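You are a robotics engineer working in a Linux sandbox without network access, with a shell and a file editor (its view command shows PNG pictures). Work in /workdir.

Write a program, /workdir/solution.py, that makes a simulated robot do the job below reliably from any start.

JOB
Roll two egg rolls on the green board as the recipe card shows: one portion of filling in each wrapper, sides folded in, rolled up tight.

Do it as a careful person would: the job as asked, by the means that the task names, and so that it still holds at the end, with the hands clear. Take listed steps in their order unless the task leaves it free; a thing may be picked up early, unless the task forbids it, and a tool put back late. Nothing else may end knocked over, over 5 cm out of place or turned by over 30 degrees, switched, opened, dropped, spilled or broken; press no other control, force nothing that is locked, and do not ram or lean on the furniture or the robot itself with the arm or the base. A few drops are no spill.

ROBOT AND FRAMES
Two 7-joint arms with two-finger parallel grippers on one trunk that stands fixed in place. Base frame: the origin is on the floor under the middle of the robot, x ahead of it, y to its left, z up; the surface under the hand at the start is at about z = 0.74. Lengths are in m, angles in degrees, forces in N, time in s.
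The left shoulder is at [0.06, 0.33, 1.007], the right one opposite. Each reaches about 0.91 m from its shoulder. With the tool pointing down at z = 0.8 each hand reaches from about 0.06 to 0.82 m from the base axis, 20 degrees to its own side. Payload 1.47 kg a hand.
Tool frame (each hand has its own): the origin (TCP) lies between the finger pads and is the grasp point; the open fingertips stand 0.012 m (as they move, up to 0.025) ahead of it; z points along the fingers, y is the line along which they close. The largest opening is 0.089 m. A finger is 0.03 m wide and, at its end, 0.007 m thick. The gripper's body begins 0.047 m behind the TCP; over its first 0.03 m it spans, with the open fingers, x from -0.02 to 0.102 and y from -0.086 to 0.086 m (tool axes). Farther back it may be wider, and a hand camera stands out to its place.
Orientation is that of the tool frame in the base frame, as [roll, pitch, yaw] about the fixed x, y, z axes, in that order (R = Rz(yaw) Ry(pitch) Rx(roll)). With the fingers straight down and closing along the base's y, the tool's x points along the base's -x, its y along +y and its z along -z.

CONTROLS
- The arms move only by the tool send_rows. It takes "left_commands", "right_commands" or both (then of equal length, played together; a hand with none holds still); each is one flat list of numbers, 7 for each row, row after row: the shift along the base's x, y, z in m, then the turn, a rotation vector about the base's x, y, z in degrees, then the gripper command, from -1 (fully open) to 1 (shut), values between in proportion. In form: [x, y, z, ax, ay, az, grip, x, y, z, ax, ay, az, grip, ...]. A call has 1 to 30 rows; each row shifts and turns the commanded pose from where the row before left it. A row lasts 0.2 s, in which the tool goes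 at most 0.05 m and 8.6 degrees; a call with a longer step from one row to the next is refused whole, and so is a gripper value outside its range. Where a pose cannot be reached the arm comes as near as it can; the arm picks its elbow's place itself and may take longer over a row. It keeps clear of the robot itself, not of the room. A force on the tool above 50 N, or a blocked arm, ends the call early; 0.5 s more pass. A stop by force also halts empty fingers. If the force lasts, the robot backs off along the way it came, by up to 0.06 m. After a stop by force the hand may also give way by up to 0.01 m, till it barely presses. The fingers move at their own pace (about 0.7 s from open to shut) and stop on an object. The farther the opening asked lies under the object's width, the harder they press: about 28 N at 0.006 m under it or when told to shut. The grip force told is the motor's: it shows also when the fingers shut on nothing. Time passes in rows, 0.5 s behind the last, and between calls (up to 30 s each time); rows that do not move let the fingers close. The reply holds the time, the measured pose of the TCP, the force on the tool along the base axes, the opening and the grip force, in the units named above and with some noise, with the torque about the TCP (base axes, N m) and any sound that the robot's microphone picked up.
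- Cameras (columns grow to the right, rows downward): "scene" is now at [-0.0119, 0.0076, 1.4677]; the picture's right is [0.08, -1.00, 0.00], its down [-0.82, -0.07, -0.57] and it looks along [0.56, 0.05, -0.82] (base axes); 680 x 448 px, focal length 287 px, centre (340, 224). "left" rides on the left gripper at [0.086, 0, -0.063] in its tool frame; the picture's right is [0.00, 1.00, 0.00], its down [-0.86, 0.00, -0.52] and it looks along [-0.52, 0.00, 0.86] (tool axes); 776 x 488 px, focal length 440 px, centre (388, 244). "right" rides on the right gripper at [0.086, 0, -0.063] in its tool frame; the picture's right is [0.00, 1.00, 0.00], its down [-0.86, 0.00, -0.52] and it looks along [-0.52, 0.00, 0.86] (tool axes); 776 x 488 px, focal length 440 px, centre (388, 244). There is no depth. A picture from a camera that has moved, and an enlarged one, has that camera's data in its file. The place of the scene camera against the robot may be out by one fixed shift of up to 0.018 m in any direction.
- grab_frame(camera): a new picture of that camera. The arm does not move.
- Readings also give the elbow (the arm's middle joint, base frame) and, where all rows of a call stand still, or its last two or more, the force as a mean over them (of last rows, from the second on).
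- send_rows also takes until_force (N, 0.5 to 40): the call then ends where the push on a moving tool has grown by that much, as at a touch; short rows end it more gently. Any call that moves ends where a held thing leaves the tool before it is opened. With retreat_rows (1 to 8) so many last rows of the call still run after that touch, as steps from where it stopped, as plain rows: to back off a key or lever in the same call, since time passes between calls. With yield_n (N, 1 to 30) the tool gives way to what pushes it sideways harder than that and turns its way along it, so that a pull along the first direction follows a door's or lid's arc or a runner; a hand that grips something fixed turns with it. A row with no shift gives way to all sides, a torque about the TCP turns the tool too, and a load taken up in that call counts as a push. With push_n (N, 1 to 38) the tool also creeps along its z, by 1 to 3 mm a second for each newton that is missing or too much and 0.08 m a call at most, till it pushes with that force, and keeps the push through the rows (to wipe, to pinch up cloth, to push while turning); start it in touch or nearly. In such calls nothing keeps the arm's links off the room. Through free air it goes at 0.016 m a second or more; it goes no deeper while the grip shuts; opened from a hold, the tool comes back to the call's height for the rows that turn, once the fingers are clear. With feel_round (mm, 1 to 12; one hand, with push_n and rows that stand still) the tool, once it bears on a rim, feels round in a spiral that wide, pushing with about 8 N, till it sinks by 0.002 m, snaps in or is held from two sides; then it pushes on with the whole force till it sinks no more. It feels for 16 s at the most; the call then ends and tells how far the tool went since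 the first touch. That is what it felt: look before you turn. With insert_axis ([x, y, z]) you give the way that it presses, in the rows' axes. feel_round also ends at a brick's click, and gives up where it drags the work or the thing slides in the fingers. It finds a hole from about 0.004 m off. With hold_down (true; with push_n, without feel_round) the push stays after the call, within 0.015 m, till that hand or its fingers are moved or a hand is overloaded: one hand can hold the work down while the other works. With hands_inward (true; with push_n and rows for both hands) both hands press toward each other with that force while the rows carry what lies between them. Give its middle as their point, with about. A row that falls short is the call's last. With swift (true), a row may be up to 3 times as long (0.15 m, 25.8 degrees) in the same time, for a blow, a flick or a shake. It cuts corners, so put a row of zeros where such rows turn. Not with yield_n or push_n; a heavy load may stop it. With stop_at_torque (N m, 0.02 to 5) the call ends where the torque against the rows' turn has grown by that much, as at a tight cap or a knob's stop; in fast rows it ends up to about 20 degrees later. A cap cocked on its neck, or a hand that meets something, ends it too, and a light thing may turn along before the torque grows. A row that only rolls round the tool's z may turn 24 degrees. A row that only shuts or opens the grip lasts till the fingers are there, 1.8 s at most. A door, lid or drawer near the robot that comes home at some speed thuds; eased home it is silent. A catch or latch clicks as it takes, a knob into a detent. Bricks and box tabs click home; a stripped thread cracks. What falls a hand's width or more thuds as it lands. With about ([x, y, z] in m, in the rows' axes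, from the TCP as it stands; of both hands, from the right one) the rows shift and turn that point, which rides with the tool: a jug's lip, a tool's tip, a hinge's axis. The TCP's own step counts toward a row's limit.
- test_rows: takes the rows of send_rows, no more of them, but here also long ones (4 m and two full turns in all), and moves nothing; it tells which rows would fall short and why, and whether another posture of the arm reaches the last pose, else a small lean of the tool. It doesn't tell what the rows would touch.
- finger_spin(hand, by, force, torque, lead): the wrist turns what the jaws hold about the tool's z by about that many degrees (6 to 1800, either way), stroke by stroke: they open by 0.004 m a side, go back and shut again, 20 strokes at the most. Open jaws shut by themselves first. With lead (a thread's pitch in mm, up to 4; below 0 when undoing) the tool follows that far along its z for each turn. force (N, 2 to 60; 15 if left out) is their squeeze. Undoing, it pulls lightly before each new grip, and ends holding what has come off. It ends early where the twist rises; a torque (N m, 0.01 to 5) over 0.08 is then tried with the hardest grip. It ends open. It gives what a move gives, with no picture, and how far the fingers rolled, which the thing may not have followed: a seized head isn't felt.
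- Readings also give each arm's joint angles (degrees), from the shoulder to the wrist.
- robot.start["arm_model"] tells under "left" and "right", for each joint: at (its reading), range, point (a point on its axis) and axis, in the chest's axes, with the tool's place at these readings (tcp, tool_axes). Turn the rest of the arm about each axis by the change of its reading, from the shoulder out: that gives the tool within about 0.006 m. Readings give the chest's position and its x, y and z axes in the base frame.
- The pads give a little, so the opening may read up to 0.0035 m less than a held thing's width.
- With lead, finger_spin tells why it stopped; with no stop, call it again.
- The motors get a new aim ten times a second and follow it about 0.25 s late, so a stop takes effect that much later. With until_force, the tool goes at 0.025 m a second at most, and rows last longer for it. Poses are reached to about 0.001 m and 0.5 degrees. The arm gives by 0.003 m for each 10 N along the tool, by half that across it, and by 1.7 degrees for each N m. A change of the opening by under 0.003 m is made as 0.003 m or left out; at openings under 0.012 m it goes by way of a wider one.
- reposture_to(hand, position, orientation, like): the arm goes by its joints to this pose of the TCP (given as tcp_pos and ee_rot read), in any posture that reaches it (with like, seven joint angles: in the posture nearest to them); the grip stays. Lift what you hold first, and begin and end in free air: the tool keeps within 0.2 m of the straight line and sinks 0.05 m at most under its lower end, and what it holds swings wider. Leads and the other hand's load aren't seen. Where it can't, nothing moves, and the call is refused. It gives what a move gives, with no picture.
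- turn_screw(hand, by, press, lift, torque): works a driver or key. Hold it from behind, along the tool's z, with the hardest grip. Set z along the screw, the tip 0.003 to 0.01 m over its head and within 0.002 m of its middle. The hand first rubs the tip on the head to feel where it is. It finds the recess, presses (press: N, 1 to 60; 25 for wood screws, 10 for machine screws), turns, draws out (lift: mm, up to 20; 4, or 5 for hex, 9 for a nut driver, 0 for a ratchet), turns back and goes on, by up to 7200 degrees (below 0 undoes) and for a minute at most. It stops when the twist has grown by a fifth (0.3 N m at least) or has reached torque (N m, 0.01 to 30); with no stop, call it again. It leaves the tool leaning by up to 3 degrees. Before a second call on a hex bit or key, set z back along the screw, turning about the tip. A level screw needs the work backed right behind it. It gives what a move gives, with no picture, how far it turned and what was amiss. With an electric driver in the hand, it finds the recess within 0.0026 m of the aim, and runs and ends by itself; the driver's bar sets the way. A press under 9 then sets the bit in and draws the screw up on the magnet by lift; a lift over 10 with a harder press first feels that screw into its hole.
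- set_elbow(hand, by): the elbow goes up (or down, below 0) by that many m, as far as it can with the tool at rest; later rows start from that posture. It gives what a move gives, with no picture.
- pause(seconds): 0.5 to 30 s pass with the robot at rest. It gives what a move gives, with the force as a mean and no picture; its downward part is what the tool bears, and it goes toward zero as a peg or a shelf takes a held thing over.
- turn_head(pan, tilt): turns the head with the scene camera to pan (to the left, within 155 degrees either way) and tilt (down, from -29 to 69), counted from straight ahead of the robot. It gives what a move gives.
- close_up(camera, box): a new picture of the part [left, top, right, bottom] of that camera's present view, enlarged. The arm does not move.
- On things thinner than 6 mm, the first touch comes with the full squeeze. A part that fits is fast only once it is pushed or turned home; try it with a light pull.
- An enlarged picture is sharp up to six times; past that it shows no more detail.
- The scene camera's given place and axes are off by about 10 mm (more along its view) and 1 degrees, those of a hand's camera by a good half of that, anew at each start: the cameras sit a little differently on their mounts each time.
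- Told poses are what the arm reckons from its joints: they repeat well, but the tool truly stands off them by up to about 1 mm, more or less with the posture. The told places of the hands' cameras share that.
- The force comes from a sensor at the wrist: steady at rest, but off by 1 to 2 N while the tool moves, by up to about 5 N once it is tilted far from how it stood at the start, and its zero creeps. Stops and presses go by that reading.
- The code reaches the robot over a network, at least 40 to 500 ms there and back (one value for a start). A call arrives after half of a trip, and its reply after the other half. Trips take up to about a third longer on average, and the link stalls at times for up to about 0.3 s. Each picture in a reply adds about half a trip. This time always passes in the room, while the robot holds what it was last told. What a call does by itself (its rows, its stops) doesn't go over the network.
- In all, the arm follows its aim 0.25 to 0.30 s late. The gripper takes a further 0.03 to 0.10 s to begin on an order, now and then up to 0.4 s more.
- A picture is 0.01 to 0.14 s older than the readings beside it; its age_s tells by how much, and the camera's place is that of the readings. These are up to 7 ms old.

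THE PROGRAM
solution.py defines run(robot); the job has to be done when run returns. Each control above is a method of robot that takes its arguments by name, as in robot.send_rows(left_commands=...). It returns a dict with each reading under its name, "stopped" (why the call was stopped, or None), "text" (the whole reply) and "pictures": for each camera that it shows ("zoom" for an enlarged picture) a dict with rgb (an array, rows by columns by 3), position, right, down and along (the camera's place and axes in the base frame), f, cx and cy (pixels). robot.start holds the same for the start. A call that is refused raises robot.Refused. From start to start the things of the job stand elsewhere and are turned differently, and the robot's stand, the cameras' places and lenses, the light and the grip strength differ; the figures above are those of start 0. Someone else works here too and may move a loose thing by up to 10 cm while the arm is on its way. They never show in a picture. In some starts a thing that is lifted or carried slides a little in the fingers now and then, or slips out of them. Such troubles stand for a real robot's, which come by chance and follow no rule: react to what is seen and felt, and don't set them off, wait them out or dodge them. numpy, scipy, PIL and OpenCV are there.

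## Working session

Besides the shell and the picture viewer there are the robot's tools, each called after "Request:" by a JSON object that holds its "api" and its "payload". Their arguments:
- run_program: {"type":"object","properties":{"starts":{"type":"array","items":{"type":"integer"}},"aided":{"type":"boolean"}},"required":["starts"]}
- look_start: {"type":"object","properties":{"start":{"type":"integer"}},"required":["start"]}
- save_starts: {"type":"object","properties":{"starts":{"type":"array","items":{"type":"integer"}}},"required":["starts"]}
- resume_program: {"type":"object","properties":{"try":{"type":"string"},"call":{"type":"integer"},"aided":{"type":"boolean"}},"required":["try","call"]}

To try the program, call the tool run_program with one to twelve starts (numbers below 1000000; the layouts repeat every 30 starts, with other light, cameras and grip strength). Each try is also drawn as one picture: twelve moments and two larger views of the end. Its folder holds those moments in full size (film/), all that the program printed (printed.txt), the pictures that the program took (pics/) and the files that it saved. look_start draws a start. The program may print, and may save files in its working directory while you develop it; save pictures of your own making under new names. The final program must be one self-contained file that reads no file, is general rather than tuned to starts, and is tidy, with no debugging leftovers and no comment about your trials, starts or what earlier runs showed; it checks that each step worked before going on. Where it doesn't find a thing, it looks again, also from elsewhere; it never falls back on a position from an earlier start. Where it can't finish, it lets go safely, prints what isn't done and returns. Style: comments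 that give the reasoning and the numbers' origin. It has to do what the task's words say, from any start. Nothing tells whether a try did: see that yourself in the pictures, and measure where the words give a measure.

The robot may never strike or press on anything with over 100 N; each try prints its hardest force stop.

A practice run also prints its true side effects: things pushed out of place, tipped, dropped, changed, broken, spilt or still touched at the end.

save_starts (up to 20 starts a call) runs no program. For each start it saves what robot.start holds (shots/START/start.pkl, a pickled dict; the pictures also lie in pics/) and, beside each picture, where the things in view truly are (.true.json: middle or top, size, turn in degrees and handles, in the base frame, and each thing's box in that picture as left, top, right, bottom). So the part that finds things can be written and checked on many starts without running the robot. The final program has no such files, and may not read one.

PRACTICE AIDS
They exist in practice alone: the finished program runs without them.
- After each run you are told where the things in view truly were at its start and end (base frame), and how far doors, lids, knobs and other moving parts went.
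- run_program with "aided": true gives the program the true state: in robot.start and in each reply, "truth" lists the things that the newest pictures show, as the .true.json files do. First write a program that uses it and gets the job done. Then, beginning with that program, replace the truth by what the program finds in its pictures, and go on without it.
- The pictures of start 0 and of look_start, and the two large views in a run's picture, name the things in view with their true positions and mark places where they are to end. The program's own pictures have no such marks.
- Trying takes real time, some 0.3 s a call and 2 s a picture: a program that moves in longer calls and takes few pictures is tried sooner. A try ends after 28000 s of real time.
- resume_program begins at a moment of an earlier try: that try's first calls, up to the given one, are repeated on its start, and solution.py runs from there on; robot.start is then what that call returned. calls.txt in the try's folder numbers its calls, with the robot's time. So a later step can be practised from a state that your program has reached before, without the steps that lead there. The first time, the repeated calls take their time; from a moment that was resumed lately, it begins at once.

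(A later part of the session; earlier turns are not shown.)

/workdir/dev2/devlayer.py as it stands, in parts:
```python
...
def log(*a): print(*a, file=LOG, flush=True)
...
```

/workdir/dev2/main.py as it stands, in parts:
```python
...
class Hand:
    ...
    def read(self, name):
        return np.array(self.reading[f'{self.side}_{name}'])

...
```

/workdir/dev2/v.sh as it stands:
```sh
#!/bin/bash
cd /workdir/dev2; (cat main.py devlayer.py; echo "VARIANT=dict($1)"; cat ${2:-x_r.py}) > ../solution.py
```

```bash
cd /workdir/dev2; cat devlayer.py; cat an.py; cat x_b.py; cat ed.py; ls /workdir; ls /workdir/runs 2>/dev/null | tail -30
```

```text
# ======================================================== dev layer (logging only)
import pickle, time, traceback
LOG = open('log.txt', 'a')
def log(*a): print(*a, file=LOG, flush=True)
def r3(x, n=3): return np.round(np.array(x, float), n).tolist()

class Spy:
    def __init__(s, robot): s.r = robot; s.start = robot.start; s.Refused = robot.Refused; s.truth = None; s.n = 0; s.pic = None
    def __getattr__(s, name):
        def call(**kw):
            r = getattr(s.r, name)(**kw); s.n += 1
            if name in ('grab_frame', 'close_up'):
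                s.truth = r.get('truth'); s.pic = list(r['pictures'].values())[0]
            if name == 'send_rows':
                h = 'left' if 'left_commands' in kw else 'right'
                log('   .%d t=%s %s n=%d %s p=%s F=%s w=%s g=%s %s %s' % (s.n, r['time'], h[0], len(kw[h + '_commands']) // 7, 'P' if 'push_n' in kw else 'U' if 'until_force' in kw else '-', r[h + '_tcp_pos'], r[h + '_contact_force'], r[h + '_width'], r[h + '_grasp_force'], (r['stopped'] or '')[:60], r.get('sound') or ''))
            return r
        return call

class DevCook(Cook):
    count = 0; tag = 'x'; watch = True
    def near(s, name, p):
        ts = [t for t in (s.robot.truth or []) if name in t['name'] and np.linalg.norm((np.array(t['centre']) - p)[:2]) < 0.13]
        return min(ts, key=lambda t: np.linalg.norm(np.array(t['centre']) - p), default=None)
    def keep(s, name):
        cv2.imwrite(name + '.jpg', np.ascontiguousarray(np.array(s.robot.pic['rgb'], np.uint8)[..., ::-1]))
    def note(s, what, **k):
        out = ''
        f = k.get('frame')
        if what in ('calibrated', 'sheet'):
            t = s.near('wrapper', f.origin); out = 'miss %.4f z %.4f' % (k['miss'], s.z)
            if t: out += ' err %s' % r3(f.local(np.array(t['own_corners']).mean(0)), 4)
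            if what == 'calibrated': out += ' mount %s' % r3(k['hand'].mount, 4)
        elif what in ('filling', 'placed'):
            t = s.near('pork', f.origin)
            if t: out = 'err %s yawerr %.1f tilt %s' % (r3(f.local(np.array(t['centre'])), 4), nearest_turn(t['yaw'] + 90 - f.yaw, 0, 180), t['tilt'])
            if what == 'placed': out += ' off %s skew %.1f' % (r3(k['off'], 4), k['skew'])
        elif what in ('grip', 'pinch'): out = 'w %s g %s' % (k['hand'].read('width'), k['hand'].read('grasp_force'))
        elif what == 'packet':
            p = k['packet']; s.count += 1; name = '%s%02d' % (s.tag, s.count); s.keep(name)
            out = '%s at %s yaw %.1f L %.3f W %.3f tail %.3f' % (name, r3(s.board.local(p.frame.origin)), p.frame.yaw, p.length, p.width, p.tail_off)
            if p.pink is not None: out += ' pink %s n%d' % (r3(np.percentile(p.pink[:, 0], [5, 95])), len(p.pink))
            t = s.near('pork', p.frame.origin); w = s.near('wrapper', p.frame.at(p.length / 2))
            if t: out += ' | core %s skew %.0f tilt %s' % (r3(p.frame.local(np.array(t['centre']))), nearest_turn(t['yaw'] + 90 - p.frame.yaw, 0, 180), t['tilt'])
            if w: out += ' | far %s top %.3f open %s' % (r3(p.frame.local(np.array(w['own_corners'])[2:].mean(0))), w['top_z'] - s.z, w['lies_open'])
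        elif what == 'free':
            h = k['hand']; s.free = h.read('contact_force'), h.read('torque'); out = '%s q %s E %s' % (h.side, r3(h.read('joint angles'), 0), r3(h.read('elbow'), 2))
        elif what == 'lane':
            h = k['hand']; out = '%s near %s turn %.0f strain %.3f' % (h.side, r3(s.board.local(f.origin)), f.yaw - s.board.yaw, s.strain(h, f, k['length']))
        elif what == 'stroke':
            h = k['hand']; F = h.read('contact_force') - s.free[0]; T = h.read('torque') - s.free[1]
            x = -(T @ f.v + 0.008 * (F @ f.u)) / max(F[2], 1)
            out = 'tcp %.3f z %.4f F %.1f %.1f %.1f contact %.3f (%.3f) side %.3f' % (f.local(h.pos)[0], k['height'], F @ f.u, F @ f.v, F[2], f.local(h.pos)[0] + x, x, T @ f.u / max(F[2], 1))
            if s.watch:
                s.robot.grab_frame(camera=h.side)
                t = s.near('pork', h.pos); w = s.near('wrapper', h.pos)
                if t: out += ' | core %.3f z %.3f tilt %s skew %.0f' % (f.local(np.array(t['centre']))[0], t['centre'][2] - s.z, t['tilt'], nearest_turn(t['yaw'] + 90 - f.yaw, 0, 180))
                if w: out += ' far %.3f' % f.local(np.array(w['own_corners'])[2:].mean(0))[0]
        else: out = ' '.join('%s=%s' % kv for kv in k.items())
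        log(what, '#%d' % s.robot.n, out)
    def fold_sides(s, index):
        s.tag = 'RL'[index]; s.count = 0; s.index = index; log('==', s.tag)
        return super().fold_sides(index)

def run(robot):
    cook = COOK(Spy(robot))
    try:
        cook.work()
    except GiveUp as trouble:
        print(f'Not done: {trouble}')
    except Exception:
        print(traceback.format_exc())
    cook.clear()
COOK = DevCook
import sys,re,glob
for d in sorted(glob.glob('/workdir/runs/%s_*'%sys.argv[1]),key=lambda x:int(x.split('start')[1])):
    if len(sys.argv)>2 and d.split('start')[1] not in sys.argv[2:]: continue
    cur=[]
    def flush():
        if cur:
            print('    c0 %d mu'%round(cur[0][2]*1000),' '.join('%d'%(-c[1]*100) for c in cur),'|tilt',' '.join('%s'%c[3] for c in cur),'|c %d Fmin %d'%(round(cur[-1][2]*1000),min(c[4] for c in cur)),end=''); cur.clear()
    for l in open(d+'/log.txt'):
        if l.startswith('stroke'):
            m=re.search(r'z (\S+) F (\S+) (\S+) (\S+)',l); k=re.search(r'core (\S+) z \S+ tilt (\S+)',l)
            cur.append((float(m[1]),float(m[2])/max(1,float(m[4])),float(k[1]) if k else -.099,k[2] if k else '?',float(m[4])))
            continue
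        if l.startswith('   .'): continue
        flush()
        if l.startswith('abort'): print(' ABORT',end='')
        if l.startswith('lane'): print(' lane',l.split()[2][0],end='')
        if l.startswith('=='): print('\n'+d.split('_')[-1],l.strip()[3:],end=' ')
        if l.startswith('PARAMS'): print(re.sub(r"[':,{}]",'',l[7:]).strip(),end='')
        if l.startswith('packet') and not re.search(r' [RL]01 ',l):
            m=re.search(r'(\w\d\d) at .* L (\S+) W (\S+)',l); k=re.search(r'core \[(\S+), (\S+)\] skew (\S+) tilt (\S+)',l); w=re.search(r'far \[(\S+), .* top (\S+)',l)
            print(' ->',m[1],'L%d W%d'%(round(float(m[2])*1000),round(float(m[3])*1000)),('fc%d sk%s t%s'%(round((float(w[1])-float(k[1]))*1000),k[3],k[4]) if k and w else ''))
    flush()
    t=open(d+'/printed.txt').read().strip()
    if t: print('  !!',t[-300:])
class X(DevCook):
    def __init__(s, robot):
        super().__init__(robot)
        rng = np.random.default_rng(int(np.array(robot.start['pictures']['scene']['rgb']).sum()) + 5)
        g, n = rng.permutation(3), rng.permutation(3)
        s.P = [dict(gap=[.021, .027, .034][g[i]], nose=[11, 16, 21][n[i]]) for i in range(2)]
    def front_gap(s, index): return s.P[index]['gap']
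    def roll_up(s, packet, room):
        s.p = s.P[s.index]; s.strokes = 0; log('PARAMS', s.p)
        return super().roll_up(packet, room)
    def next_stroke(s, hand, packet, seam, bias):
        p = s.p; s.strokes += 1
        if s.strokes > 5: raise GiveUp('stroke limit')
        if packet.pink is not None and len(packet.pink) > 200 and packet.length > 0.185:
            core = np.percentile(packet.pink[:, 0], 95) - 0.011
            log('STROKE flip %.3f bias %.3f' % (core, bias))
            return s.stroke(hand, packet.frame.moved(u=core + bias), 0.036, -0.002, 0.064, (4, 15), 12)
        core = 0.026
        advance = min(0.076, seam - core + 0.004)
        log('STROKE on %.3f bias %.3f' % (advance, bias))
        return s.stroke(hand, packet.frame.moved(u=core + bias), 0.048, 0.002, advance, (p['nose'],) * 2, 12)
COOK = X
class Ed:
    def __init__(s,f='main.py'): s.f=f; s.s=open(f).read()
    def rep(s,a,b):
        assert s.s.count(a)==1,(s.s.count(a),a)
        s.s=s.s.replace(a,b)
    def between(s,a,b,new):
        assert s.s.count(a)==1,(s.s.count(a),a)
        i=s.s.index(a); j=s.s.index(b,i); s.s=s.s[:i]+new+s.s[j:]
    def save(s): open(s.f,'w').write(s.s)
dev
dev2
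pics
runs
shots
solution.py
start0
032_start9
033_start6
034_start1
035_start10
035_start3
036_start0
036_start1
036_start10
036_start12
036_start13
036_start14
036_start2
036_start4
036_start6
036_start7
036_start8
036_start9
037_start30
037_start31
037_start32
037_start33
037_start35
037_start36
037_start38
037_start39
037_start40
037_start41
037_start42
037_start43
038_start40
```

Request:
{"api": "resume_program", "payload": {"try": "036_start12", "call": 146, "aided": true}}

```text
start 12: the program ran to its end; ended at 309 s after 22 calls; force stops 0; side effects: square wrapper1 is still touched; picture: runs/039_start12/film.png
truly, at the start (base frame, m): square wrapper middle [0.423, 0.153, 0.753], its own corners [[0.317, 0.261, 0.753], [0.315, 0.046, 0.753], [0.53, 0.044, 0.753], [0.532, 0.259, 0.753]], 100% lying open; square wrapper middle [0.421, -0.097, 0.753], its own corners [[0.314, 0.011, 0.753], [0.312, -0.204, 0.753], [0.527, -0.206, 0.753], [0.529, 0.009, 0.753]], 100% lying open; pork filling portion middle [0.373, -0.357, 0.756], turned -93.0 degrees; pork filling portion middle [0.443, -0.36, 0.756], turned -93.0 degrees; square filling dish middle [0.408, -0.359, 0.746], turned -93.0 degrees; green rolling board middle [0.422, 0.028, 0.746], turned -91.0 degrees; recipe card middle [0.693, -0.072, 0.873], turned -89.0 degrees; mini egg roll middle [0.46, -0.61, 0.757], turned 0.0 degrees; mini egg roll middle [0.34, -0.61, 0.757], turned 0.0 degrees; mini egg roll middle [0.46, -0.662, 0.757], turned 0.0 degrees; mini egg roll middle [0.34, -0.662, 0.757], turned 0.0 degrees
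truly, at the end (base frame, m): square wrapper middle [0.426, 0.153, 0.753], its own corners [[0.319, 0.26, 0.753], [0.319, 0.045, 0.753], [0.534, 0.046, 0.753], [0.534, 0.261, 0.753]], 100% lying open; square wrapper middle [0.475, -0.106, 0.768], its own corners [[0.458, -0.068, 0.782], [0.457, -0.135, 0.783], [0.521, -0.105, 0.758], [0.518, -0.101, 0.76]], 18% lying open; pork filling portion middle [0.352, 0.155, 0.765], turned -90.0 degrees; recipe card middle [0.693, -0.072, 0.873], turned -89.0 degrees; green rolling board middle [0.432, 0.028, 0.746], turned -89.0 degrees; mini egg roll middle [0.34, -0.61, 0.757], turned 0.0 degrees; square filling dish middle [0.408, -0.359, 0.746], turned -93.0 degrees; mini egg roll middle [0.34, -0.662, 0.757], turned 0.0 degrees; mini egg roll middle [0.34, -0.714, 0.757], turned 0.0 degrees; mini egg roll middle [0.46, -0.61, 0.757], turned 0.0 degrees; small baking sheet middle [0.4, -0.688, 0.745], turned -90.0 degrees; mini egg roll middle [0.46, -0.662, 0.757], turned 0.0 degrees; mini egg roll middle [0.34, -0.766, 0.757], turned 0.0 degrees; mini egg roll middle [0.46, -0.714, 0.757], turned 0.0 degrees; mini egg roll middle [0.46, -0.766, 0.757], turned 0.0 degrees; rack leg middle [0.33, -0.9, 0.783], turned -90.0 degrees
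{} -10:t16,fc60,F11 10:t8,fc52,F12 37:t18,fc48,F11 30:t35,fc42,F13 22:t52,fc33,F11 2:t76,fc22,F11 2:t87,fc16,F11
```

Request:
{"api": "resume_program", "payload": {"try": "036_start6", "call": 168, "aided": true}}

```text
start 6: the program ran to its end; ended at 369 s after 22 calls; force stops 0; side effects: square wrapper1 is still touched; picture: runs/040_start6/film.png
truly, at the start (base frame, m): square wrapper middle [0.513, 0.287, 0.753], its own corners [[0.407, 0.396, 0.753], [0.405, 0.181, 0.753], [0.62, 0.179, 0.753], [0.622, 0.394, 0.753]], 100% lying open; square wrapper middle [0.511, 0.037, 0.753], its own corners [[0.405, 0.146, 0.753], [0.403, -0.069, 0.753], [0.618, -0.071, 0.753], [0.62, 0.144, 0.753]], 100% lying open; pork filling portion middle [0.472, -0.218, 0.756], turned -96.0 degrees; pork filling portion middle [0.541, -0.226, 0.756], turned -96.0 degrees; green rolling board middle [0.512, 0.162, 0.746], turned -91.0 degrees; square filling dish middle [0.506, -0.222, 0.746], turned -96.0 degrees; mini egg roll middle [0.49, -0.46, 0.757], turned 0.0 degrees; mini egg roll middle [0.49, -0.512, 0.757], turned 0.0 degrees
truly, at the end (base frame, m): square wrapper middle [0.517, 0.287, 0.753], its own corners [[0.409, 0.394, 0.753], [0.411, 0.179, 0.753], [0.626, 0.181, 0.753], [0.624, 0.396, 0.753]], 100% lying open; pork filling portion middle [0.442, 0.285, 0.765], turned -89.0 degrees; green rolling board middle [0.526, 0.162, 0.746], turned -88.0 degrees; square filling dish middle [0.506, -0.222, 0.746], turned -96.0 degrees; recipe card middle [0.888, 0.175, 0.873], turned -99.0 degrees; mini egg roll middle [0.49, -0.512, 0.757], turned 0.0 degrees; mini egg roll middle [0.49, -0.564, 0.757], turned 0.0 degrees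; mini egg roll middle [0.49, -0.46, 0.757], turned 0.0 degrees; mini egg roll middle [0.49, -0.616, 0.757], turned 0.0 degrees; rack leg middle [0.48, -0.75, 0.783], turned -90.0 degrees; small baking sheet middle [0.55, -0.538, 0.745], turned -90.0 degrees; mini egg roll middle [0.61, -0.46, 0.757], turned 0.0 degrees; mini egg roll middle [0.61, -0.512, 0.757], turned 0.0 degrees; mini egg roll middle [0.61, -0.564, 0.757], turned 0.0 degrees; mini egg roll middle [0.61, -0.616, 0.757], turned 0.0 degrees; leg block middle [0.48, -0.81, 0.75], turned -90.0 degrees
{} -15:t2,fc60,F10 9:t21,fc52,F13 29:t36,fc48,F12 33:t50,fc42,F12 24:t67,fc32,F12 3:t85,fc24,F10 -9:t102,fc17,F11
```

Request:
{"api": "resume_program", "payload": {"try": "037_start42", "call": 151, "aided": true}}

```text
start 42: the program ran to its end; ended at 311 s after 22 calls; force stops 0; side effects: none; picture: runs/041_start42/film.png
truly, at the start (base frame, m): square wrapper middle [0.423, 0.152, 0.753], its own corners [[0.317, 0.261, 0.753], [0.315, 0.046, 0.753], [0.53, 0.044, 0.753], [0.532, 0.259, 0.753]], 100% lying open; square wrapper middle [0.421, -0.098, 0.753], its own corners [[0.314, 0.011, 0.753], [0.312, -0.204, 0.753], [0.527, -0.206, 0.753], [0.529, 0.009, 0.753]], 100% lying open; pork filling portion middle [0.373, -0.357, 0.756], turned -93.0 degrees; pork filling portion middle [0.442, -0.36, 0.756], turned -93.0 degrees; green rolling board middle [0.422, 0.027, 0.746], turned -91.0 degrees; mini egg roll middle [0.34, -0.662, 0.757], turned 0.0 degrees; mini egg roll middle [0.34, -0.714, 0.757], turned 0.0 degrees; mini egg roll middle [0.34, -0.61, 0.757], turned 0.0 degrees; mini egg roll middle [0.34, -0.766, 0.757], turned 0.0 degrees; small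 baking sheet middle [0.4, -0.688, 0.745], turned -90.0 degrees; recipe card middle [0.693, -0.072, 0.873], turned -89.0 degrees; mini egg roll middle [0.46, -0.662, 0.757], turned 0.0 degrees; mini egg roll middle [0.46, -0.714, 0.757], turned 0.0 degrees; rack leg middle [0.33, -0.9, 0.783], turned -90.0 degrees; mini egg roll middle [0.46, -0.61, 0.757], turned 0.0 degrees; mini egg roll middle [0.46, -0.766, 0.757], turned 0.0 degrees
truly, at the end (base frame, m): square wrapper middle [0.423, 0.152, 0.753], its own corners [[0.317, 0.261, 0.753], [0.315, 0.046, 0.753], [0.53, 0.044, 0.753], [0.532, 0.259, 0.753]], 100% lying open; pork filling portion middle [0.351, 0.155, 0.765], turned -91.0 degrees; recipe card middle [0.693, -0.072, 0.873], turned -89.0 degrees; green rolling board middle [0.422, 0.027, 0.746], turned -91.0 degrees; mini egg roll middle [0.34, -0.61, 0.757], turned 0.0 degrees; square filling dish middle [0.408, -0.359, 0.746], turned -93.0 degrees; mini egg roll middle [0.34, -0.662, 0.757], turned 0.0 degrees; mini egg roll middle [0.34, -0.714, 0.757], turned 0.0 degrees; mini egg roll middle [0.46, -0.61, 0.757], turned 0.0 degrees; small baking sheet middle [0.4, -0.688, 0.745], turned -90.0 degrees; mini egg roll middle [0.46, -0.662, 0.757], turned 0.0 degrees; mini egg roll middle [0.34, -0.766, 0.757], turned 0.0 degrees; mini egg roll middle [0.46, -0.714, 0.757], turned 0.0 degrees; mini egg roll middle [0.46, -0.766, 0.757], turned 0.0 degrees; rack leg middle [0.33, -0.9, 0.783], turned -90.0 degrees
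{} 3:t10,fc71,F11 16:t32,fc62,F12 15:t53,fc55,F11 27:t72,fc48,F13 22:t89,fc42,F12 0:t115,fc32,F11 6:t130,fc26,F10
```

Request:
{"api": "resume_program", "payload": {"try": "037_start38", "call": 160, "aided": true}}

```text
start 38: the program ran to its end; ended at 409 s after 18 calls; force stops 0; side effects: none; picture: runs/042_start38/film.png
truly, at the start (base frame, m): square wrapper middle [0.484, 0.233, 0.753], its own corners [[0.365, 0.327, 0.753], [0.389, 0.114, 0.753], [0.603, 0.139, 0.753], [0.578, 0.352, 0.753]], 100% lying open; square wrapper middle [0.512, -0.015, 0.753], its own corners [[0.393, 0.079, 0.753], [0.418, -0.135, 0.753], [0.632, -0.11, 0.753], [0.607, 0.104, 0.753]], 100% lying open; pork filling portion middle [0.384, -0.321, 0.756], turned -89.0 degrees; pork filling portion middle [0.454, -0.32, 0.756], turned -89.0 degrees; square filling dish middle [0.419, -0.321, 0.746], turned -89.0 degrees; green rolling board middle [0.498, 0.109, 0.746], turned -83.0 degrees; mini egg roll middle [0.44, -0.56, 0.757], turned 0.0 degrees; mini egg roll middle [0.56, -0.56, 0.757], turned 0.0 degrees; mini egg roll middle [0.44, -0.612, 0.757], turned 0.0 degrees; mini egg roll middle [0.56, -0.612, 0.757], turned 0.0 degrees; small baking sheet middle [0.5, -0.638, 0.745], turned -90.0 degrees
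truly, at the end (base frame, m): square wrapper middle [0.484, 0.233, 0.753], its own corners [[0.365, 0.327, 0.753], [0.389, 0.114, 0.753], [0.603, 0.139, 0.753], [0.578, 0.352, 0.753]], 100% lying open; square wrapper middle [0.564, -0.028, 0.768], its own corners [[0.539, -0.011, 0.773], [0.555, -0.078, 0.782], [0.614, -0.023, 0.755], [0.61, -0.035, 0.757]], 19% lying open; pork filling portion middle [0.398, 0.223, 0.765], turned -85.0 degrees; green rolling board middle [0.498, 0.109, 0.746], turned -83.0 degrees; recipe card middle [0.782, 0.055, 0.873], turned -89.0 degrees; mini egg roll middle [0.44, -0.56, 0.757], turned 0.0 degrees; mini egg roll middle [0.44, -0.612, 0.757], turned 0.0 degrees; mini egg roll middle [0.44, -0.664, 0.757], turned 0.0 degrees; square filling dish middle [0.419, -0.321, 0.746], turned -89.0 degrees; mini egg roll middle [0.44, -0.716, 0.757], turned 0.0 degrees; small baking sheet middle [0.5, -0.638, 0.745], turned -90.0 degrees; mini egg roll middle [0.56, -0.56, 0.757], turned 0.0 degrees; mini egg roll middle [0.56, -0.612, 0.757], turned 0.0 degrees; mini egg roll middle [0.56, -0.664, 0.757], turned 0.0 degrees; rack leg middle [0.43, -0.85, 0.783], turned -90.0 degrees; mini egg roll middle [0.56, -0.716, 0.757], turned 0.0 degrees
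{} -14:t29,fc58,F10 -11:t2,fc49,F9 29:t10,fc44,F12 39:t16,fc42,F12 39:t14,fc41,F10
```

```bash
cd /workdir/dev2; ./v.sh "force=20"
```

```text
(no output)
```

Request:
{"api": "resume_program", "payload": {"try": "037_start38", "call": 160, "aided": true}}

```text
start 38: the program crashed; ended at 393 s after 7 calls; force stops 0; side effects: portion1 is still touched; picture: runs/043_start38/film.png
truly, at the start (base frame, m): square wrapper middle [0.484, 0.233, 0.753], its own corners [[0.365, 0.327, 0.753], [0.389, 0.114, 0.753], [0.603, 0.139, 0.753], [0.578, 0.352, 0.753]], 100% lying open; square wrapper middle [0.512, -0.015, 0.753], its own corners [[0.393, 0.079, 0.753], [0.418, -0.135, 0.753], [0.632, -0.11, 0.753], [0.607, 0.104, 0.753]], 100% lying open; pork filling portion middle [0.384, -0.321, 0.756], turned -89.0 degrees; pork filling portion middle [0.454, -0.32, 0.756], turned -89.0 degrees; square filling dish middle [0.419, -0.321, 0.746], turned -89.0 degrees; green rolling board middle [0.498, 0.109, 0.746], turned -83.0 degrees; mini egg roll middle [0.44, -0.56, 0.757], turned 0.0 degrees; mini egg roll middle [0.56, -0.56, 0.757], turned 0.0 degrees; mini egg roll middle [0.44, -0.612, 0.757], turned 0.0 degrees; mini egg roll middle [0.56, -0.612, 0.757], turned 0.0 degrees; small baking sheet middle [0.5, -0.638, 0.745], turned -90.0 degrees
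truly, at the end (base frame, m): square wrapper middle [0.484, 0.233, 0.753], its own corners [[0.365, 0.327, 0.753], [0.389, 0.114, 0.753], [0.603, 0.139, 0.753], [0.578, 0.352, 0.753]], 100% lying open; square wrapper middle [0.545, -0.03, 0.767], its own corners [[0.516, -0.016, 0.768], [0.533, -0.08, 0.775], [0.598, -0.02, 0.755], [0.595, -0.034, 0.757]], 21% lying open; pork filling portion middle [0.398, 0.224, 0.765], turned -84.0 degrees; green rolling board middle [0.498, 0.109, 0.746], turned -83.0 degrees; mini egg roll middle [0.44, -0.56, 0.757], turned 0.0 degrees; mini egg roll middle [0.44, -0.612, 0.757], turned 0.0 degrees; mini egg roll middle [0.44, -0.664, 0.757], turned 0.0 degrees; mini egg roll middle [0.44, -0.716, 0.757], turned 0.0 degrees; small baking sheet middle [0.5, -0.638, 0.745], turned -90.0 degrees; square filling dish middle [0.419, -0.321, 0.746], turned -89.0 degrees; mini egg roll middle [0.56, -0.56, 0.757], turned 0.0 degrees; mini egg roll middle [0.56, -0.612, 0.757], turned 0.0 degrees; mini egg roll middle [0.56, -0.664, 0.757], turned 0.0 degrees; recipe card middle [0.782, 0.055, 0.873], turned -89.0 degrees; rack leg middle [0.43, -0.85, 0.783], turned -90.0 degrees; mini egg roll middle [0.56, -0.716, 0.757], turned 0.0 degrees
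Traceback (most recent call last):
  File "solution.py", line 991, in run
    c.stroke(hand, core, 0.048, **V)
    ~~~~~~~~^^^^^^^^^^^^^^^^^^^^^^^^
  File "solution.py", line 803, in stroke
    hand.press(force + free[2], rows=4)
    ~~~~~~~~~~^^^^^^^^^^^^^^^^^^^^^^^^^
  File "solution.py", line 359, in press
    self.push_through([(shift / rows, UP * turn / rows, width) for width in openings], force)
    ~~~~~~~~~~~~~~~~~^^^^^^^^^^^^^^^^^^^^^^^^^^^^^^^^^^^^^^^^^^^^^^^^^^^^^^^^^^^^^^^^^^^^^^^^
  File "solution.py", line 366, in push_through
    raise GiveUp(f'the {self.side} arm met something: {stopped}')
<run_path>.GiveUp: the left arm met something: stopped in row 4 (left hand): the arm was blocked (hand on something outside); the commanded pose is now the measured one
```

```bash
cd /workdir/dev2; ./v.sh "force=5"
```

```text
(no output)
```

Request:
{"api": "resume_program", "payload": {"try": "037_start38", "call": 160, "aided": true}}

```text
start 38: the program ran to its end; ended at 417 s after 21 calls; force stops 0; side effects: square wrapper0 is still touched; picture: runs/044_start38/film.png
truly, at the start (base frame, m): square wrapper middle [0.484, 0.233, 0.753], its own corners [[0.365, 0.327, 0.753], [0.389, 0.114, 0.753], [0.603, 0.139, 0.753], [0.578, 0.352, 0.753]], 100% lying open; square wrapper middle [0.512, -0.015, 0.753], its own corners [[0.393, 0.079, 0.753], [0.418, -0.135, 0.753], [0.632, -0.11, 0.753], [0.607, 0.104, 0.753]], 100% lying open; pork filling portion middle [0.384, -0.321, 0.756], turned -89.0 degrees; pork filling portion middle [0.454, -0.32, 0.756], turned -89.0 degrees; square filling dish middle [0.419, -0.321, 0.746], turned -89.0 degrees; green rolling board middle [0.498, 0.109, 0.746], turned -83.0 degrees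; mini egg roll middle [0.44, -0.56, 0.757], turned 0.0 degrees; mini egg roll middle [0.56, -0.56, 0.757], turned 0.0 degrees; mini egg roll middle [0.44, -0.612, 0.757], turned 0.0 degrees; mini egg roll middle [0.56, -0.612, 0.757], turned 0.0 degrees; small baking sheet middle [0.5, -0.638, 0.745], turned -90.0 degrees
truly, at the end (base frame, m): square wrapper middle [0.492, 0.234, 0.753], its own corners [[0.373, 0.328, 0.753], [0.397, 0.115, 0.753], [0.611, 0.139, 0.753], [0.587, 0.353, 0.753]], 100% lying open; square wrapper middle [0.545, -0.03, 0.767], its own corners [[0.516, -0.016, 0.768], [0.533, -0.08, 0.775], [0.598, -0.02, 0.755], [0.595, -0.034, 0.757]], 21% lying open; green rolling board middle [0.499, 0.109, 0.746], turned -84.0 degrees; mini egg roll middle [0.44, -0.56, 0.757], turned 0.0 degrees; mini egg roll middle [0.44, -0.612, 0.757], turned 0.0 degrees; mini egg roll middle [0.44, -0.664, 0.757], turned 0.0 degrees; recipe card middle [0.782, 0.055, 0.873], turned -89.0 degrees; mini egg roll middle [0.44, -0.716, 0.757], turned 0.0 degrees; small baking sheet middle [0.5, -0.638, 0.745], turned -90.0 degrees; square filling dish middle [0.419, -0.321, 0.746], turned -89.0 degrees; mini egg roll middle [0.56, -0.56, 0.757], turned 0.0 degrees; mini egg roll middle [0.56, -0.612, 0.757], turned 0.0 degrees; mini egg roll middle [0.56, -0.664, 0.757], turned 0.0 degrees; rack leg middle [0.43, -0.85, 0.783], turned -90.0 degrees; mini egg roll middle [0.56, -0.716, 0.757], turned 0.0 degrees
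{'force': 5} -11:t0,fc193,F5 13:t36,fc183,F5 16:t41,fc181,F4 6:t57,fc175,F6 -6:t89,fc165,F4 47:t112,fc159,F4 60:t112,fc158,F4
```

```bash
cd /workdir/dev2; ./v.sh "noses=(3,6)"
```

```text
(no output)
```

Request:
{"api": "resume_program", "payload": {"try": "037_start38", "call": 160, "aided": true}}

```text
start 38: the program crashed; ended at 386 s after 5 calls; force stops 0; side effects: none; picture: runs/045_start38/film.png
truly, at the start (base frame, m): square wrapper middle [0.484, 0.233, 0.753], its own corners [[0.365, 0.327, 0.753], [0.389, 0.114, 0.753], [0.603, 0.139, 0.753], [0.578, 0.352, 0.753]], 100% lying open; square wrapper middle [0.512, -0.015, 0.753], its own corners [[0.393, 0.079, 0.753], [0.418, -0.135, 0.753], [0.632, -0.11, 0.753], [0.607, 0.104, 0.753]], 100% lying open; pork filling portion middle [0.384, -0.321, 0.756], turned -89.0 degrees; pork filling portion middle [0.454, -0.32, 0.756], turned -89.0 degrees; square filling dish middle [0.419, -0.321, 0.746], turned -89.0 degrees; green rolling board middle [0.498, 0.109, 0.746], turned -83.0 degrees; mini egg roll middle [0.44, -0.56, 0.757], turned 0.0 degrees; mini egg roll middle [0.56, -0.56, 0.757], turned 0.0 degrees; mini egg roll middle [0.44, -0.612, 0.757], turned 0.0 degrees; mini egg roll middle [0.56, -0.612, 0.757], turned 0.0 degrees; small baking sheet middle [0.5, -0.638, 0.745], turned -90.0 degrees
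truly, at the end (base frame, m): square wrapper middle [0.484, 0.233, 0.753], its own corners [[0.365, 0.327, 0.753], [0.389, 0.114, 0.753], [0.603, 0.139, 0.753], [0.578, 0.352, 0.753]], 100% lying open; square wrapper middle [0.545, -0.03, 0.767], its own corners [[0.516, -0.016, 0.768], [0.533, -0.08, 0.775], [0.598, -0.02, 0.755], [0.595, -0.034, 0.757]], 21% lying open; pork filling portion middle [0.398, 0.223, 0.765], turned -85.0 degrees; green rolling board middle [0.498, 0.109, 0.746], turned -83.0 degrees; mini egg roll middle [0.44, -0.56, 0.757], turned 0.0 degrees; mini egg roll middle [0.44, -0.612, 0.757], turned 0.0 degrees; mini egg roll middle [0.44, -0.664, 0.757], turned 0.0 degrees; mini egg roll middle [0.44, -0.716, 0.757], turned 0.0 degrees; small baking sheet middle [0.5, -0.638, 0.745], turned -90.0 degrees; square filling dish middle [0.419, -0.321, 0.746], turned -89.0 degrees; mini egg roll middle [0.56, -0.56, 0.757], turned 0.0 degrees; mini egg roll middle [0.56, -0.612, 0.757], turned 0.0 degrees; mini egg roll middle [0.56, -0.664, 0.757], turned 0.0 degrees; recipe card middle [0.782, 0.055, 0.873], turned -89.0 degrees; rack leg middle [0.43, -0.85, 0.783], turned -90.0 degrees; mini egg roll middle [0.56, -0.716, 0.757], turned 0.0 degrees
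Traceback (most recent call last):
  File "solution.py", line 991, in run
    c.stroke(hand, core, 0.048, **V)
    ~~~~~~~~^^^^^^^^^^^^^^^^^^^^^^^^
  File "solution.py", line 800, in stroke
    hand.move(poses[0][0], opening=opening, step=0.006)
    ~~~~~~~~~^^^^^^^^^^^^^^^^^^^^^^^^^^^^^^^^^^^^^^^^^^
  File "solution.py", line 344, in move
    return self.follow(lambda: [leg], holding)
           ~~~~~~~~~~~^^^^^^^^^^^^^^^^^^^^^^^^
  File "solution.py", line 329, in follow
    raise GiveUp(f'the {self.side} arm met something: {stopped}')
<run_path>.GiveUp: the left arm met something: stopped in row 2 (left hand): the arm was blocked (arm near the robot's body); the commanded pose is now the measured one
```

```bash
cd /workdir/dev2; ./v.sh "opening=0.035"
```

```text
(no output)
```

Request:
{"api": "resume_program", "payload": {"try": "037_start38", "call": 160, "aided": true}}

```text
start 38: the program ran to its end; ended at 420 s after 22 calls; force stops 0; side effects: none; picture: runs/046_start38/film.png
truly, at the start (base frame, m): square wrapper middle [0.484, 0.233, 0.753], its own corners [[0.365, 0.327, 0.753], [0.389, 0.114, 0.753], [0.603, 0.139, 0.753], [0.578, 0.352, 0.753]], 100% lying open; square wrapper middle [0.512, -0.015, 0.753], its own corners [[0.393, 0.079, 0.753], [0.418, -0.135, 0.753], [0.632, -0.11, 0.753], [0.607, 0.104, 0.753]], 100% lying open; pork filling portion middle [0.384, -0.321, 0.756], turned -89.0 degrees; pork filling portion middle [0.454, -0.32, 0.756], turned -89.0 degrees; square filling dish middle [0.419, -0.321, 0.746], turned -89.0 degrees; green rolling board middle [0.498, 0.109, 0.746], turned -83.0 degrees; mini egg roll middle [0.44, -0.56, 0.757], turned 0.0 degrees; mini egg roll middle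 [0.56, -0.56, 0.757], turned 0.0 degrees; mini egg roll middle [0.44, -0.612, 0.757], turned 0.0 degrees; mini egg roll middle [0.56, -0.612, 0.757], turned 0.0 degrees; small baking sheet middle [0.5, -0.638, 0.745], turned -90.0 degrees
truly, at the end (base frame, m): square wrapper middle [0.492, 0.232, 0.753], its own corners [[0.374, 0.329, 0.753], [0.395, 0.115, 0.753], [0.609, 0.136, 0.753], [0.588, 0.35, 0.753]], 100% lying open; square wrapper middle [0.548, -0.032, 0.767], its own corners [[0.52, -0.018, 0.768], [0.536, -0.082, 0.775], [0.602, -0.023, 0.755], [0.599, -0.037, 0.757]], 21% lying open; green rolling board middle [0.506, 0.107, 0.746], turned -85.0 degrees; mini egg roll middle [0.44, -0.56, 0.757], turned 0.0 degrees; mini egg roll middle [0.44, -0.612, 0.757], turned 0.0 degrees; mini egg roll middle [0.44, -0.664, 0.757], turned 0.0 degrees; recipe card middle [0.782, 0.055, 0.873], turned -89.0 degrees; mini egg roll middle [0.44, -0.716, 0.757], turned 0.0 degrees; small baking sheet middle [0.5, -0.638, 0.745], turned -90.0 degrees; square filling dish middle [0.419, -0.321, 0.746], turned -89.0 degrees; mini egg roll middle [0.56, -0.56, 0.757], turned 0.0 degrees; mini egg roll middle [0.56, -0.612, 0.757], turned 0.0 degrees; mini egg roll middle [0.56, -0.664, 0.757], turned 0.0 degrees; rack leg middle [0.43, -0.85, 0.783], turned -90.0 degrees; mini egg roll middle [0.56, -0.716, 0.757], turned 0.0 degrees
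{'opening': 0.035} 0:t3,fc192,F12 8:t38,fc184,F12 24:t42,fc181,F9 -9:t96,fc175,F11 -18:t126,fc165,F11 57:t150,fc158,F11 51:t149,fc159,F12
```

```bash
cd /workdir/runs; python3 - <<'E'
import glob,re
for d in sorted(glob.glob('037_*'))[:12]:
    L=open(d+'/log.txt').read().split('\n')
    out=[]
    for i,l in enumerate(L):
        if l.startswith('grip'):
            j=i-1; seq=[]
            while ' n=3 ' in L[j]:
                m=re.search(r'w=(\S+) g=(\S+)',L[j]); seq.append('%.1f/%s'%(float(m[1])*1000,m[2])); j-=1
            m=re.search(r'w=(\S+) g=(\S+) (.*)',L[i+1])
            out.append(' '.join(seq[::-1])+' => %.1f/%s %s'%(float(m[1])*1000,m[2],'LEFT' if 'stopped' in m[3] else ''))
    print(d,' || '.join(out))
E
```

```text
037_start30 27.6/0.0 26.8/0.1 26.0/0.8 => 26.0/0.0  || 27.6/1.0 => 27.6/0.4  || 27.6/0.8 => 27.6/1.0  || 27.2/0.6 27.2/0.2 26.4/0.2 25.6/0.9 => 25.6/0.1  || 27.6/0.4 26.8/0.2 26.0/0.6 26.0/1.1 => 25.6/0.0 
037_start31 28.0/0.5 27.6/1.1 => 26.8/0.0 LEFT || 28.0/1.0 => 28.0/0.5  || 27.6/1.2 => 27.2/0.1  || 27.6/1.3 => 28.0/0.6 
037_start32 27.6/0.4 26.9/1.0 => 26.9/0.9  || 27.6/0.6 27.1/0.6 26.4/5.1 => 25.9/0.0 LEFT || 27.6/0.8 => 27.6/0.1 
037_start33 24.4/13.1 => 27.8/0.0 LEFT || 27.8/0.9 => 27.8/0.4  || 27.8/0.4 26.3/1.9 => 25.9/1.3  || 27.8/0.5 27.4/0.0 22.9/13.1 => 26.3/0.0 LEFT || 27.8/0.4 26.6/0.6 26.3/0.3 25.5/0.5 24.8/1.7 => 24.8/1.3 
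037_start35 26.6/9.4 => 27.4/0.1 LEFT || 27.7/1.0 => 27.7/0.3  || 28.1/0.8 => 28.1/0.1  || 27.4/0.5 27.4/0.7 25.2/11.7 => 26.3/0.0 LEFT || 27.4/0.2 27.4/0.0 25.9/1.0 => 25.9/0.9 
037_start36 27.6/0.2 27.2/1.6 => 27.2/1.0  || 28.0/0.7 26.8/1.3 => 26.8/1.1  || 27.6/0.1 26.8/0.7 26.4/0.8 => 26.4/1.4  || 27.6/0.2 27.2/1.3 => 26.4/0.1 LEFT || 27.2/0.0 26.8/0.9 => 26.4/0.5 
037_start38 27.6/0.8 => 27.6/0.9  || 28.0/0.9 => 27.6/0.2  || 27.6/0.3 27.2/1.0 => 27.2/1.0 
037_start39 27.9/0.0 26.9/1.2 => 26.9/0.7  || 27.9/0.3 27.3/0.5 23.5/18.9 => 26.0/0.0 LEFT || 27.5/0.8 => 27.5/0.7 
037_start40 27.6/1.2 => 27.6/1.5  || 23.6/11.9 => 27.1/0.1 LEFT || 28.1/0.1 27.1/0.5 26.4/1.0 => 26.4/0.4  || 27.6/0.1 26.8/0.6 26.0/1.0 => 26.0/1.0 
037_start41 27.3/0.4 27.3/0.9 => 27.3/0.3  || 23.1/14.5 => 27.9/0.0 LEFT || 27.3/0.0 27.3/0.2 26.0/0.6 26.0/2.5 => 25.6/1.2 
037_start42 27.9/2.1 => 27.5/0.4  || 27.9/0.5 27.5/0.6 26.8/2.0 => 26.8/1.9 
037_start43 23.2/14.7 => 27.5/0.0 LEFT || 28.1/0.2 27.3/0.7 26.5/1.2 => 26.5/1.5  || 26.5/14.7 => 27.5/0.1 LEFT || 27.5/0.3 26.7/0.7 25.9/1.4 => 25.9/0.3  || 27.5/0.0 26.5/0.6 26.5/0.9 => 26.5/0.5  || 27.5/0.2 27.3/0.4 25.9/1.3 => 25.9/0.5 
```

```bash
cd /workdir/dev2; python3 an.py 037 | awk '/^start/{p=($0~/gap 0.027/)} p' | cut -c1-170
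```

```text
start30 L gap 0.027 nose 11 lane r -> L02 L211 W102 fc184 sk-3 t0
    c0 2 mu 25 8 22 13 15 -6 21 27 26 |tilt 1 31 51 77 109 142 166 174 166 |c 60 Fmin 10 -> L03 L160 W124 fc133 sk-10 t165
    c0 2 mu 5 15 17 5 11 8 6 23 29 3 |tilt 172 162 137 114 93 68 43 17 3 19 |c 76 Fmin 11 -> L04 L89 W124 fc64 sk-1 t3
    c0 -1 mu 6 -2 8 22 11 25 17 -5 0 |tilt 5 31 53 74 100 95 117 141 155 |c 61 Fmin 11 -> L05 L51 W122 fc9 sk-5 t134
  !! Not done: no filling in sight
  !! Not done: no filling in sight

start33 L gap 0.027 nose 11 lane l -> L02 L211 W103 fc185 sk-2 t1
    c0 -1 mu 15 1 10 -3 20 -6 21 25 15 |tilt 1 31 55 84 122 178 161 140 129 |c 60 Fmin 10 -> L03 L160 W131 fc129 sk1 t142
    c0 6 mu 17 1 -1 -15 -24 -4 23 42 40 |tilt 141 112 88 62 35 8 8 17 18 |c 85 Fmin 10 ABORT -> L04 L112 W126 fc80 sk6 t15
    c0 6 mu 1 18 25 18 14 -6 9 21 13 10 |tilt 11 14 30 49 72 83 107 132 160 177 |c 74 Fmin 9 -> L05 L80 W135 fc56 sk5 t31
    c0 -1 mu 13 4 12 11 4 -12 25 10 |tilt 34 57 80 105 128 155 173 167 |c 56 Fmin 10 -> L06 L56 W129 fc4 sk-1 t173
  !! Not done: the right roll: stroke limit

start35 L gap 0.027 nose 21 lane l -> L02 L212 W104 fc186 sk-2 t0
    c0 0 mu 15 10 22 13 -3 -21 7 37 41 |tilt 0 31 56 90 122 151 174 159 153 |c 64 Fmin 8 -> L03 L165 W114 fc134 sk2 t172
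    c0 7 mu 13 2 2 4 0 -12 -16 7 4 18 |tilt 176 155 128 106 81 54 26 1 24 38 |c 76 Fmin 10 -> L04 L98 W116 fc72 sk1 t2
    c0 -1 mu -8 0 16 39 27 44 45 |tilt 6 29 45 55 66 43 43 |c 50 Fmin 10 ABORT -> L05 L89 W118 fc66 sk-1 t23
    c0 2 mu -4 0 11 37 34 46 46 |tilt 17 8 17 22 18 18 18 |c 52 Fmin 9 ABORT -> L06 L77 W119 fc61 sk1 t30
 lane l -> L07 L85 W118 fc61 sk2 t31
    c0 4 mu -6 -6 21 37 29 42 43 |tilt 27 0 19 23 30 25 26 |c 46 Fmin 8 ABORT -> L08 L81 W120 fc58 sk1 t57
  !! Not done: the left roll: stroke limit

start36 L gap 0.027 nose 11 lane r -> L02 L211 W104 fc184 sk-2 t0
    c0 -1 mu 19 12 16 4 17 -23 10 22 5 |tilt 1 32 51 79 108 149 177 167 163 |c 60 Fmin 3 -> L03 L158 W127 fc126 sk-7 t177
    c0 6 mu 6 15 9 13 -3 -8 -3 25 28 31 |tilt 173 147 123 98 71 44 16 7 31 42 |c 81 Fmin 10 -> L04 L93 W132 fc64 sk-4 t1
    c0 2 mu 8 15 13 12 14 17 13 3 7 5 |tilt 5 28 44 69 89 111 135 160 177 175 |c 67 Fmin 11 -> L05 L59 W134 fc-9 sk-5 t165

start40 L gap 0.027 nose 11 lane r -> L02 L210 W104 fc184 sk-1 t1
    c0 0 mu 17 18 26 16 16 18 18 18 16 |tilt 0 0 0 0 0 0 0 0 0 |c 1 Fmin 3 -> L03 L209 W104 fc185 sk-1 t1
 -> L04 L210 W104 fc184 sk-1 t1
    c0 4 mu 6 16 16 12 14 13 14 13 10 |tilt 1 1 1 1 1 1 1 1 1 |c 5 Fmin 4 -> L05 L209 W105 fc184 sk-0 t0
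 -> L06 L210 W105 fc184 sk-0 t0
    c0 6 mu 23 16 27 25 27 9 27 25 16 |tilt 0 0 0 0 0 0 0 0 0 |c 6 Fmin 1 -> L07 L209 W106 fc184 sk-0 t0
 -> L08 L210 W106 fc183 sk-0 t0
    c0 6 mu 40 50 50 50 50 40 50 50 50 |tilt 0 0 0 0 0 0 0 0 0 |c 6 Fmin 0 -> L09 L209 W106 fc183 sk-0 t1
 -> L10 L210 W106 fc183 sk-0 t1
    c0 6 mu 10 -10 0 0 -10 -10 9 -18 9 |tilt 0 0 0 0 0 0 0 0 0 |c 6 Fmin 0 -> L11 L208 W106 fc184 sk-0 t1
 -> L12 L210 W106 fc184 sk-0 t1
  !! Not done: the right roll: stroke limit
Not done: the left roll: stroke limit

start41 R gap 0.027 nose 21 lane l -> R02 L212 W104 fc183 sk-0 t0
    c0 0 mu 16 3 21 14 17 0 -3 29 25 |tilt 1 31 53 79 107 134 161 179 171 |c 62 Fmin 9 -> R03 L152 W124 fc129 sk2 t153
    c0 -2 mu -37 -17 7 16 -3 1 -10 -12 -6 |tilt 167 165 145 125 98 76 51 26 2 |c 62 Fmin 9 ABORT -> R04 L94 W126 fc68 sk-0 t43
    c0 -3 mu -39 -23 -1 26 1 42 44 |tilt 33 8 15 28 12 12 12 |c 44 Fmin 5 ABORT -> R05 L83 W129 fc57 sk-2 t30
    c0 3 mu -4 0 21 31 -7 28 33 |tilt 26 2 15 19 22 6 4 |c 19 Fmin 4 ABORT -> R06 L82 W130 fc56 sk-1 t50
 -> R07 L82 W130 fc56 sk-1 t50
    c0 4 mu -19 -20 10 21 4 -3 11 1 |tilt 44 19 1 16 38 58 72 90 |c 62 Fmin 10 -> R08 L49 W124 fc9 sk1 t58

start42 R gap 0.027 nose 21 lane l -> R02 L211 W104 fc185 sk-1 t0
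    c0 -1 mu 12 -1 23 19 6 -20 21 19 27 |tilt 1 27 49 78 115 152 177 159 150 |c 56 Fmin 8 -> R03 L163 W120 fc132 sk3 t171
    c0 7 mu 2 7 -5 -4 -6 -18 -23 18 21 19 |tilt 171 142 113 89 64 39 8 10 31 41 |c 73 Fmin 10 -> R04 L97 W120 fc71 sk3 t7
    c0 -2 mu -15 6 3 12 -20 39 39 |tilt 13 34 55 72 58 65 64 |c 46 Fmin 4 ABORT -> R05 L89 W125 fc66 sk0 t4
    c0 1 mu -7 -10 14 32 18 43 42 |tilt 2 28 47 53 34 36 36 |c 48 Fmin 8 ABORT -> R06 L76 W126 fc62 sk0 t15
 lane l -> R07 L84 W126 fc62 sk1 t17
    c0 2 mu -20 -8 29 23 34 38 41 |tilt 9 17 28 22 18 18 18 |c 50 Fmin 7 ABORT -> R08 L81 W130 fc59 sk1 t29
 lane l -> R09 L82 W130 fc59 sk0 t29

start43 R gap 0.027 nose 11 lane l -> R02 L211 W104 fc185 sk-1 t0
    c0 -1 mu 17 -1 22 7 7 -30 22 33 35 |tilt 0 29 50 79 107 138 175 150 142 |c 55 Fmin 8 -> R03 L162 W119 fc127 sk1 t180
    c0 8 mu 18 1 12 5 -9 -10 -11 15 31 39 |tilt 179 152 129 103 76 51 23 2 23 29 |c 86 Fmin 9 -> R04 L97 W126 fc65 sk6 t1
    c0 6 mu 12 8 10 7 11 -11 -4 19 10 6 |tilt 0 28 50 73 98 129 154 175 159 146 |c 80 Fmin 10 -> R05 L63 W127 fc-9 sk-2 t161
```

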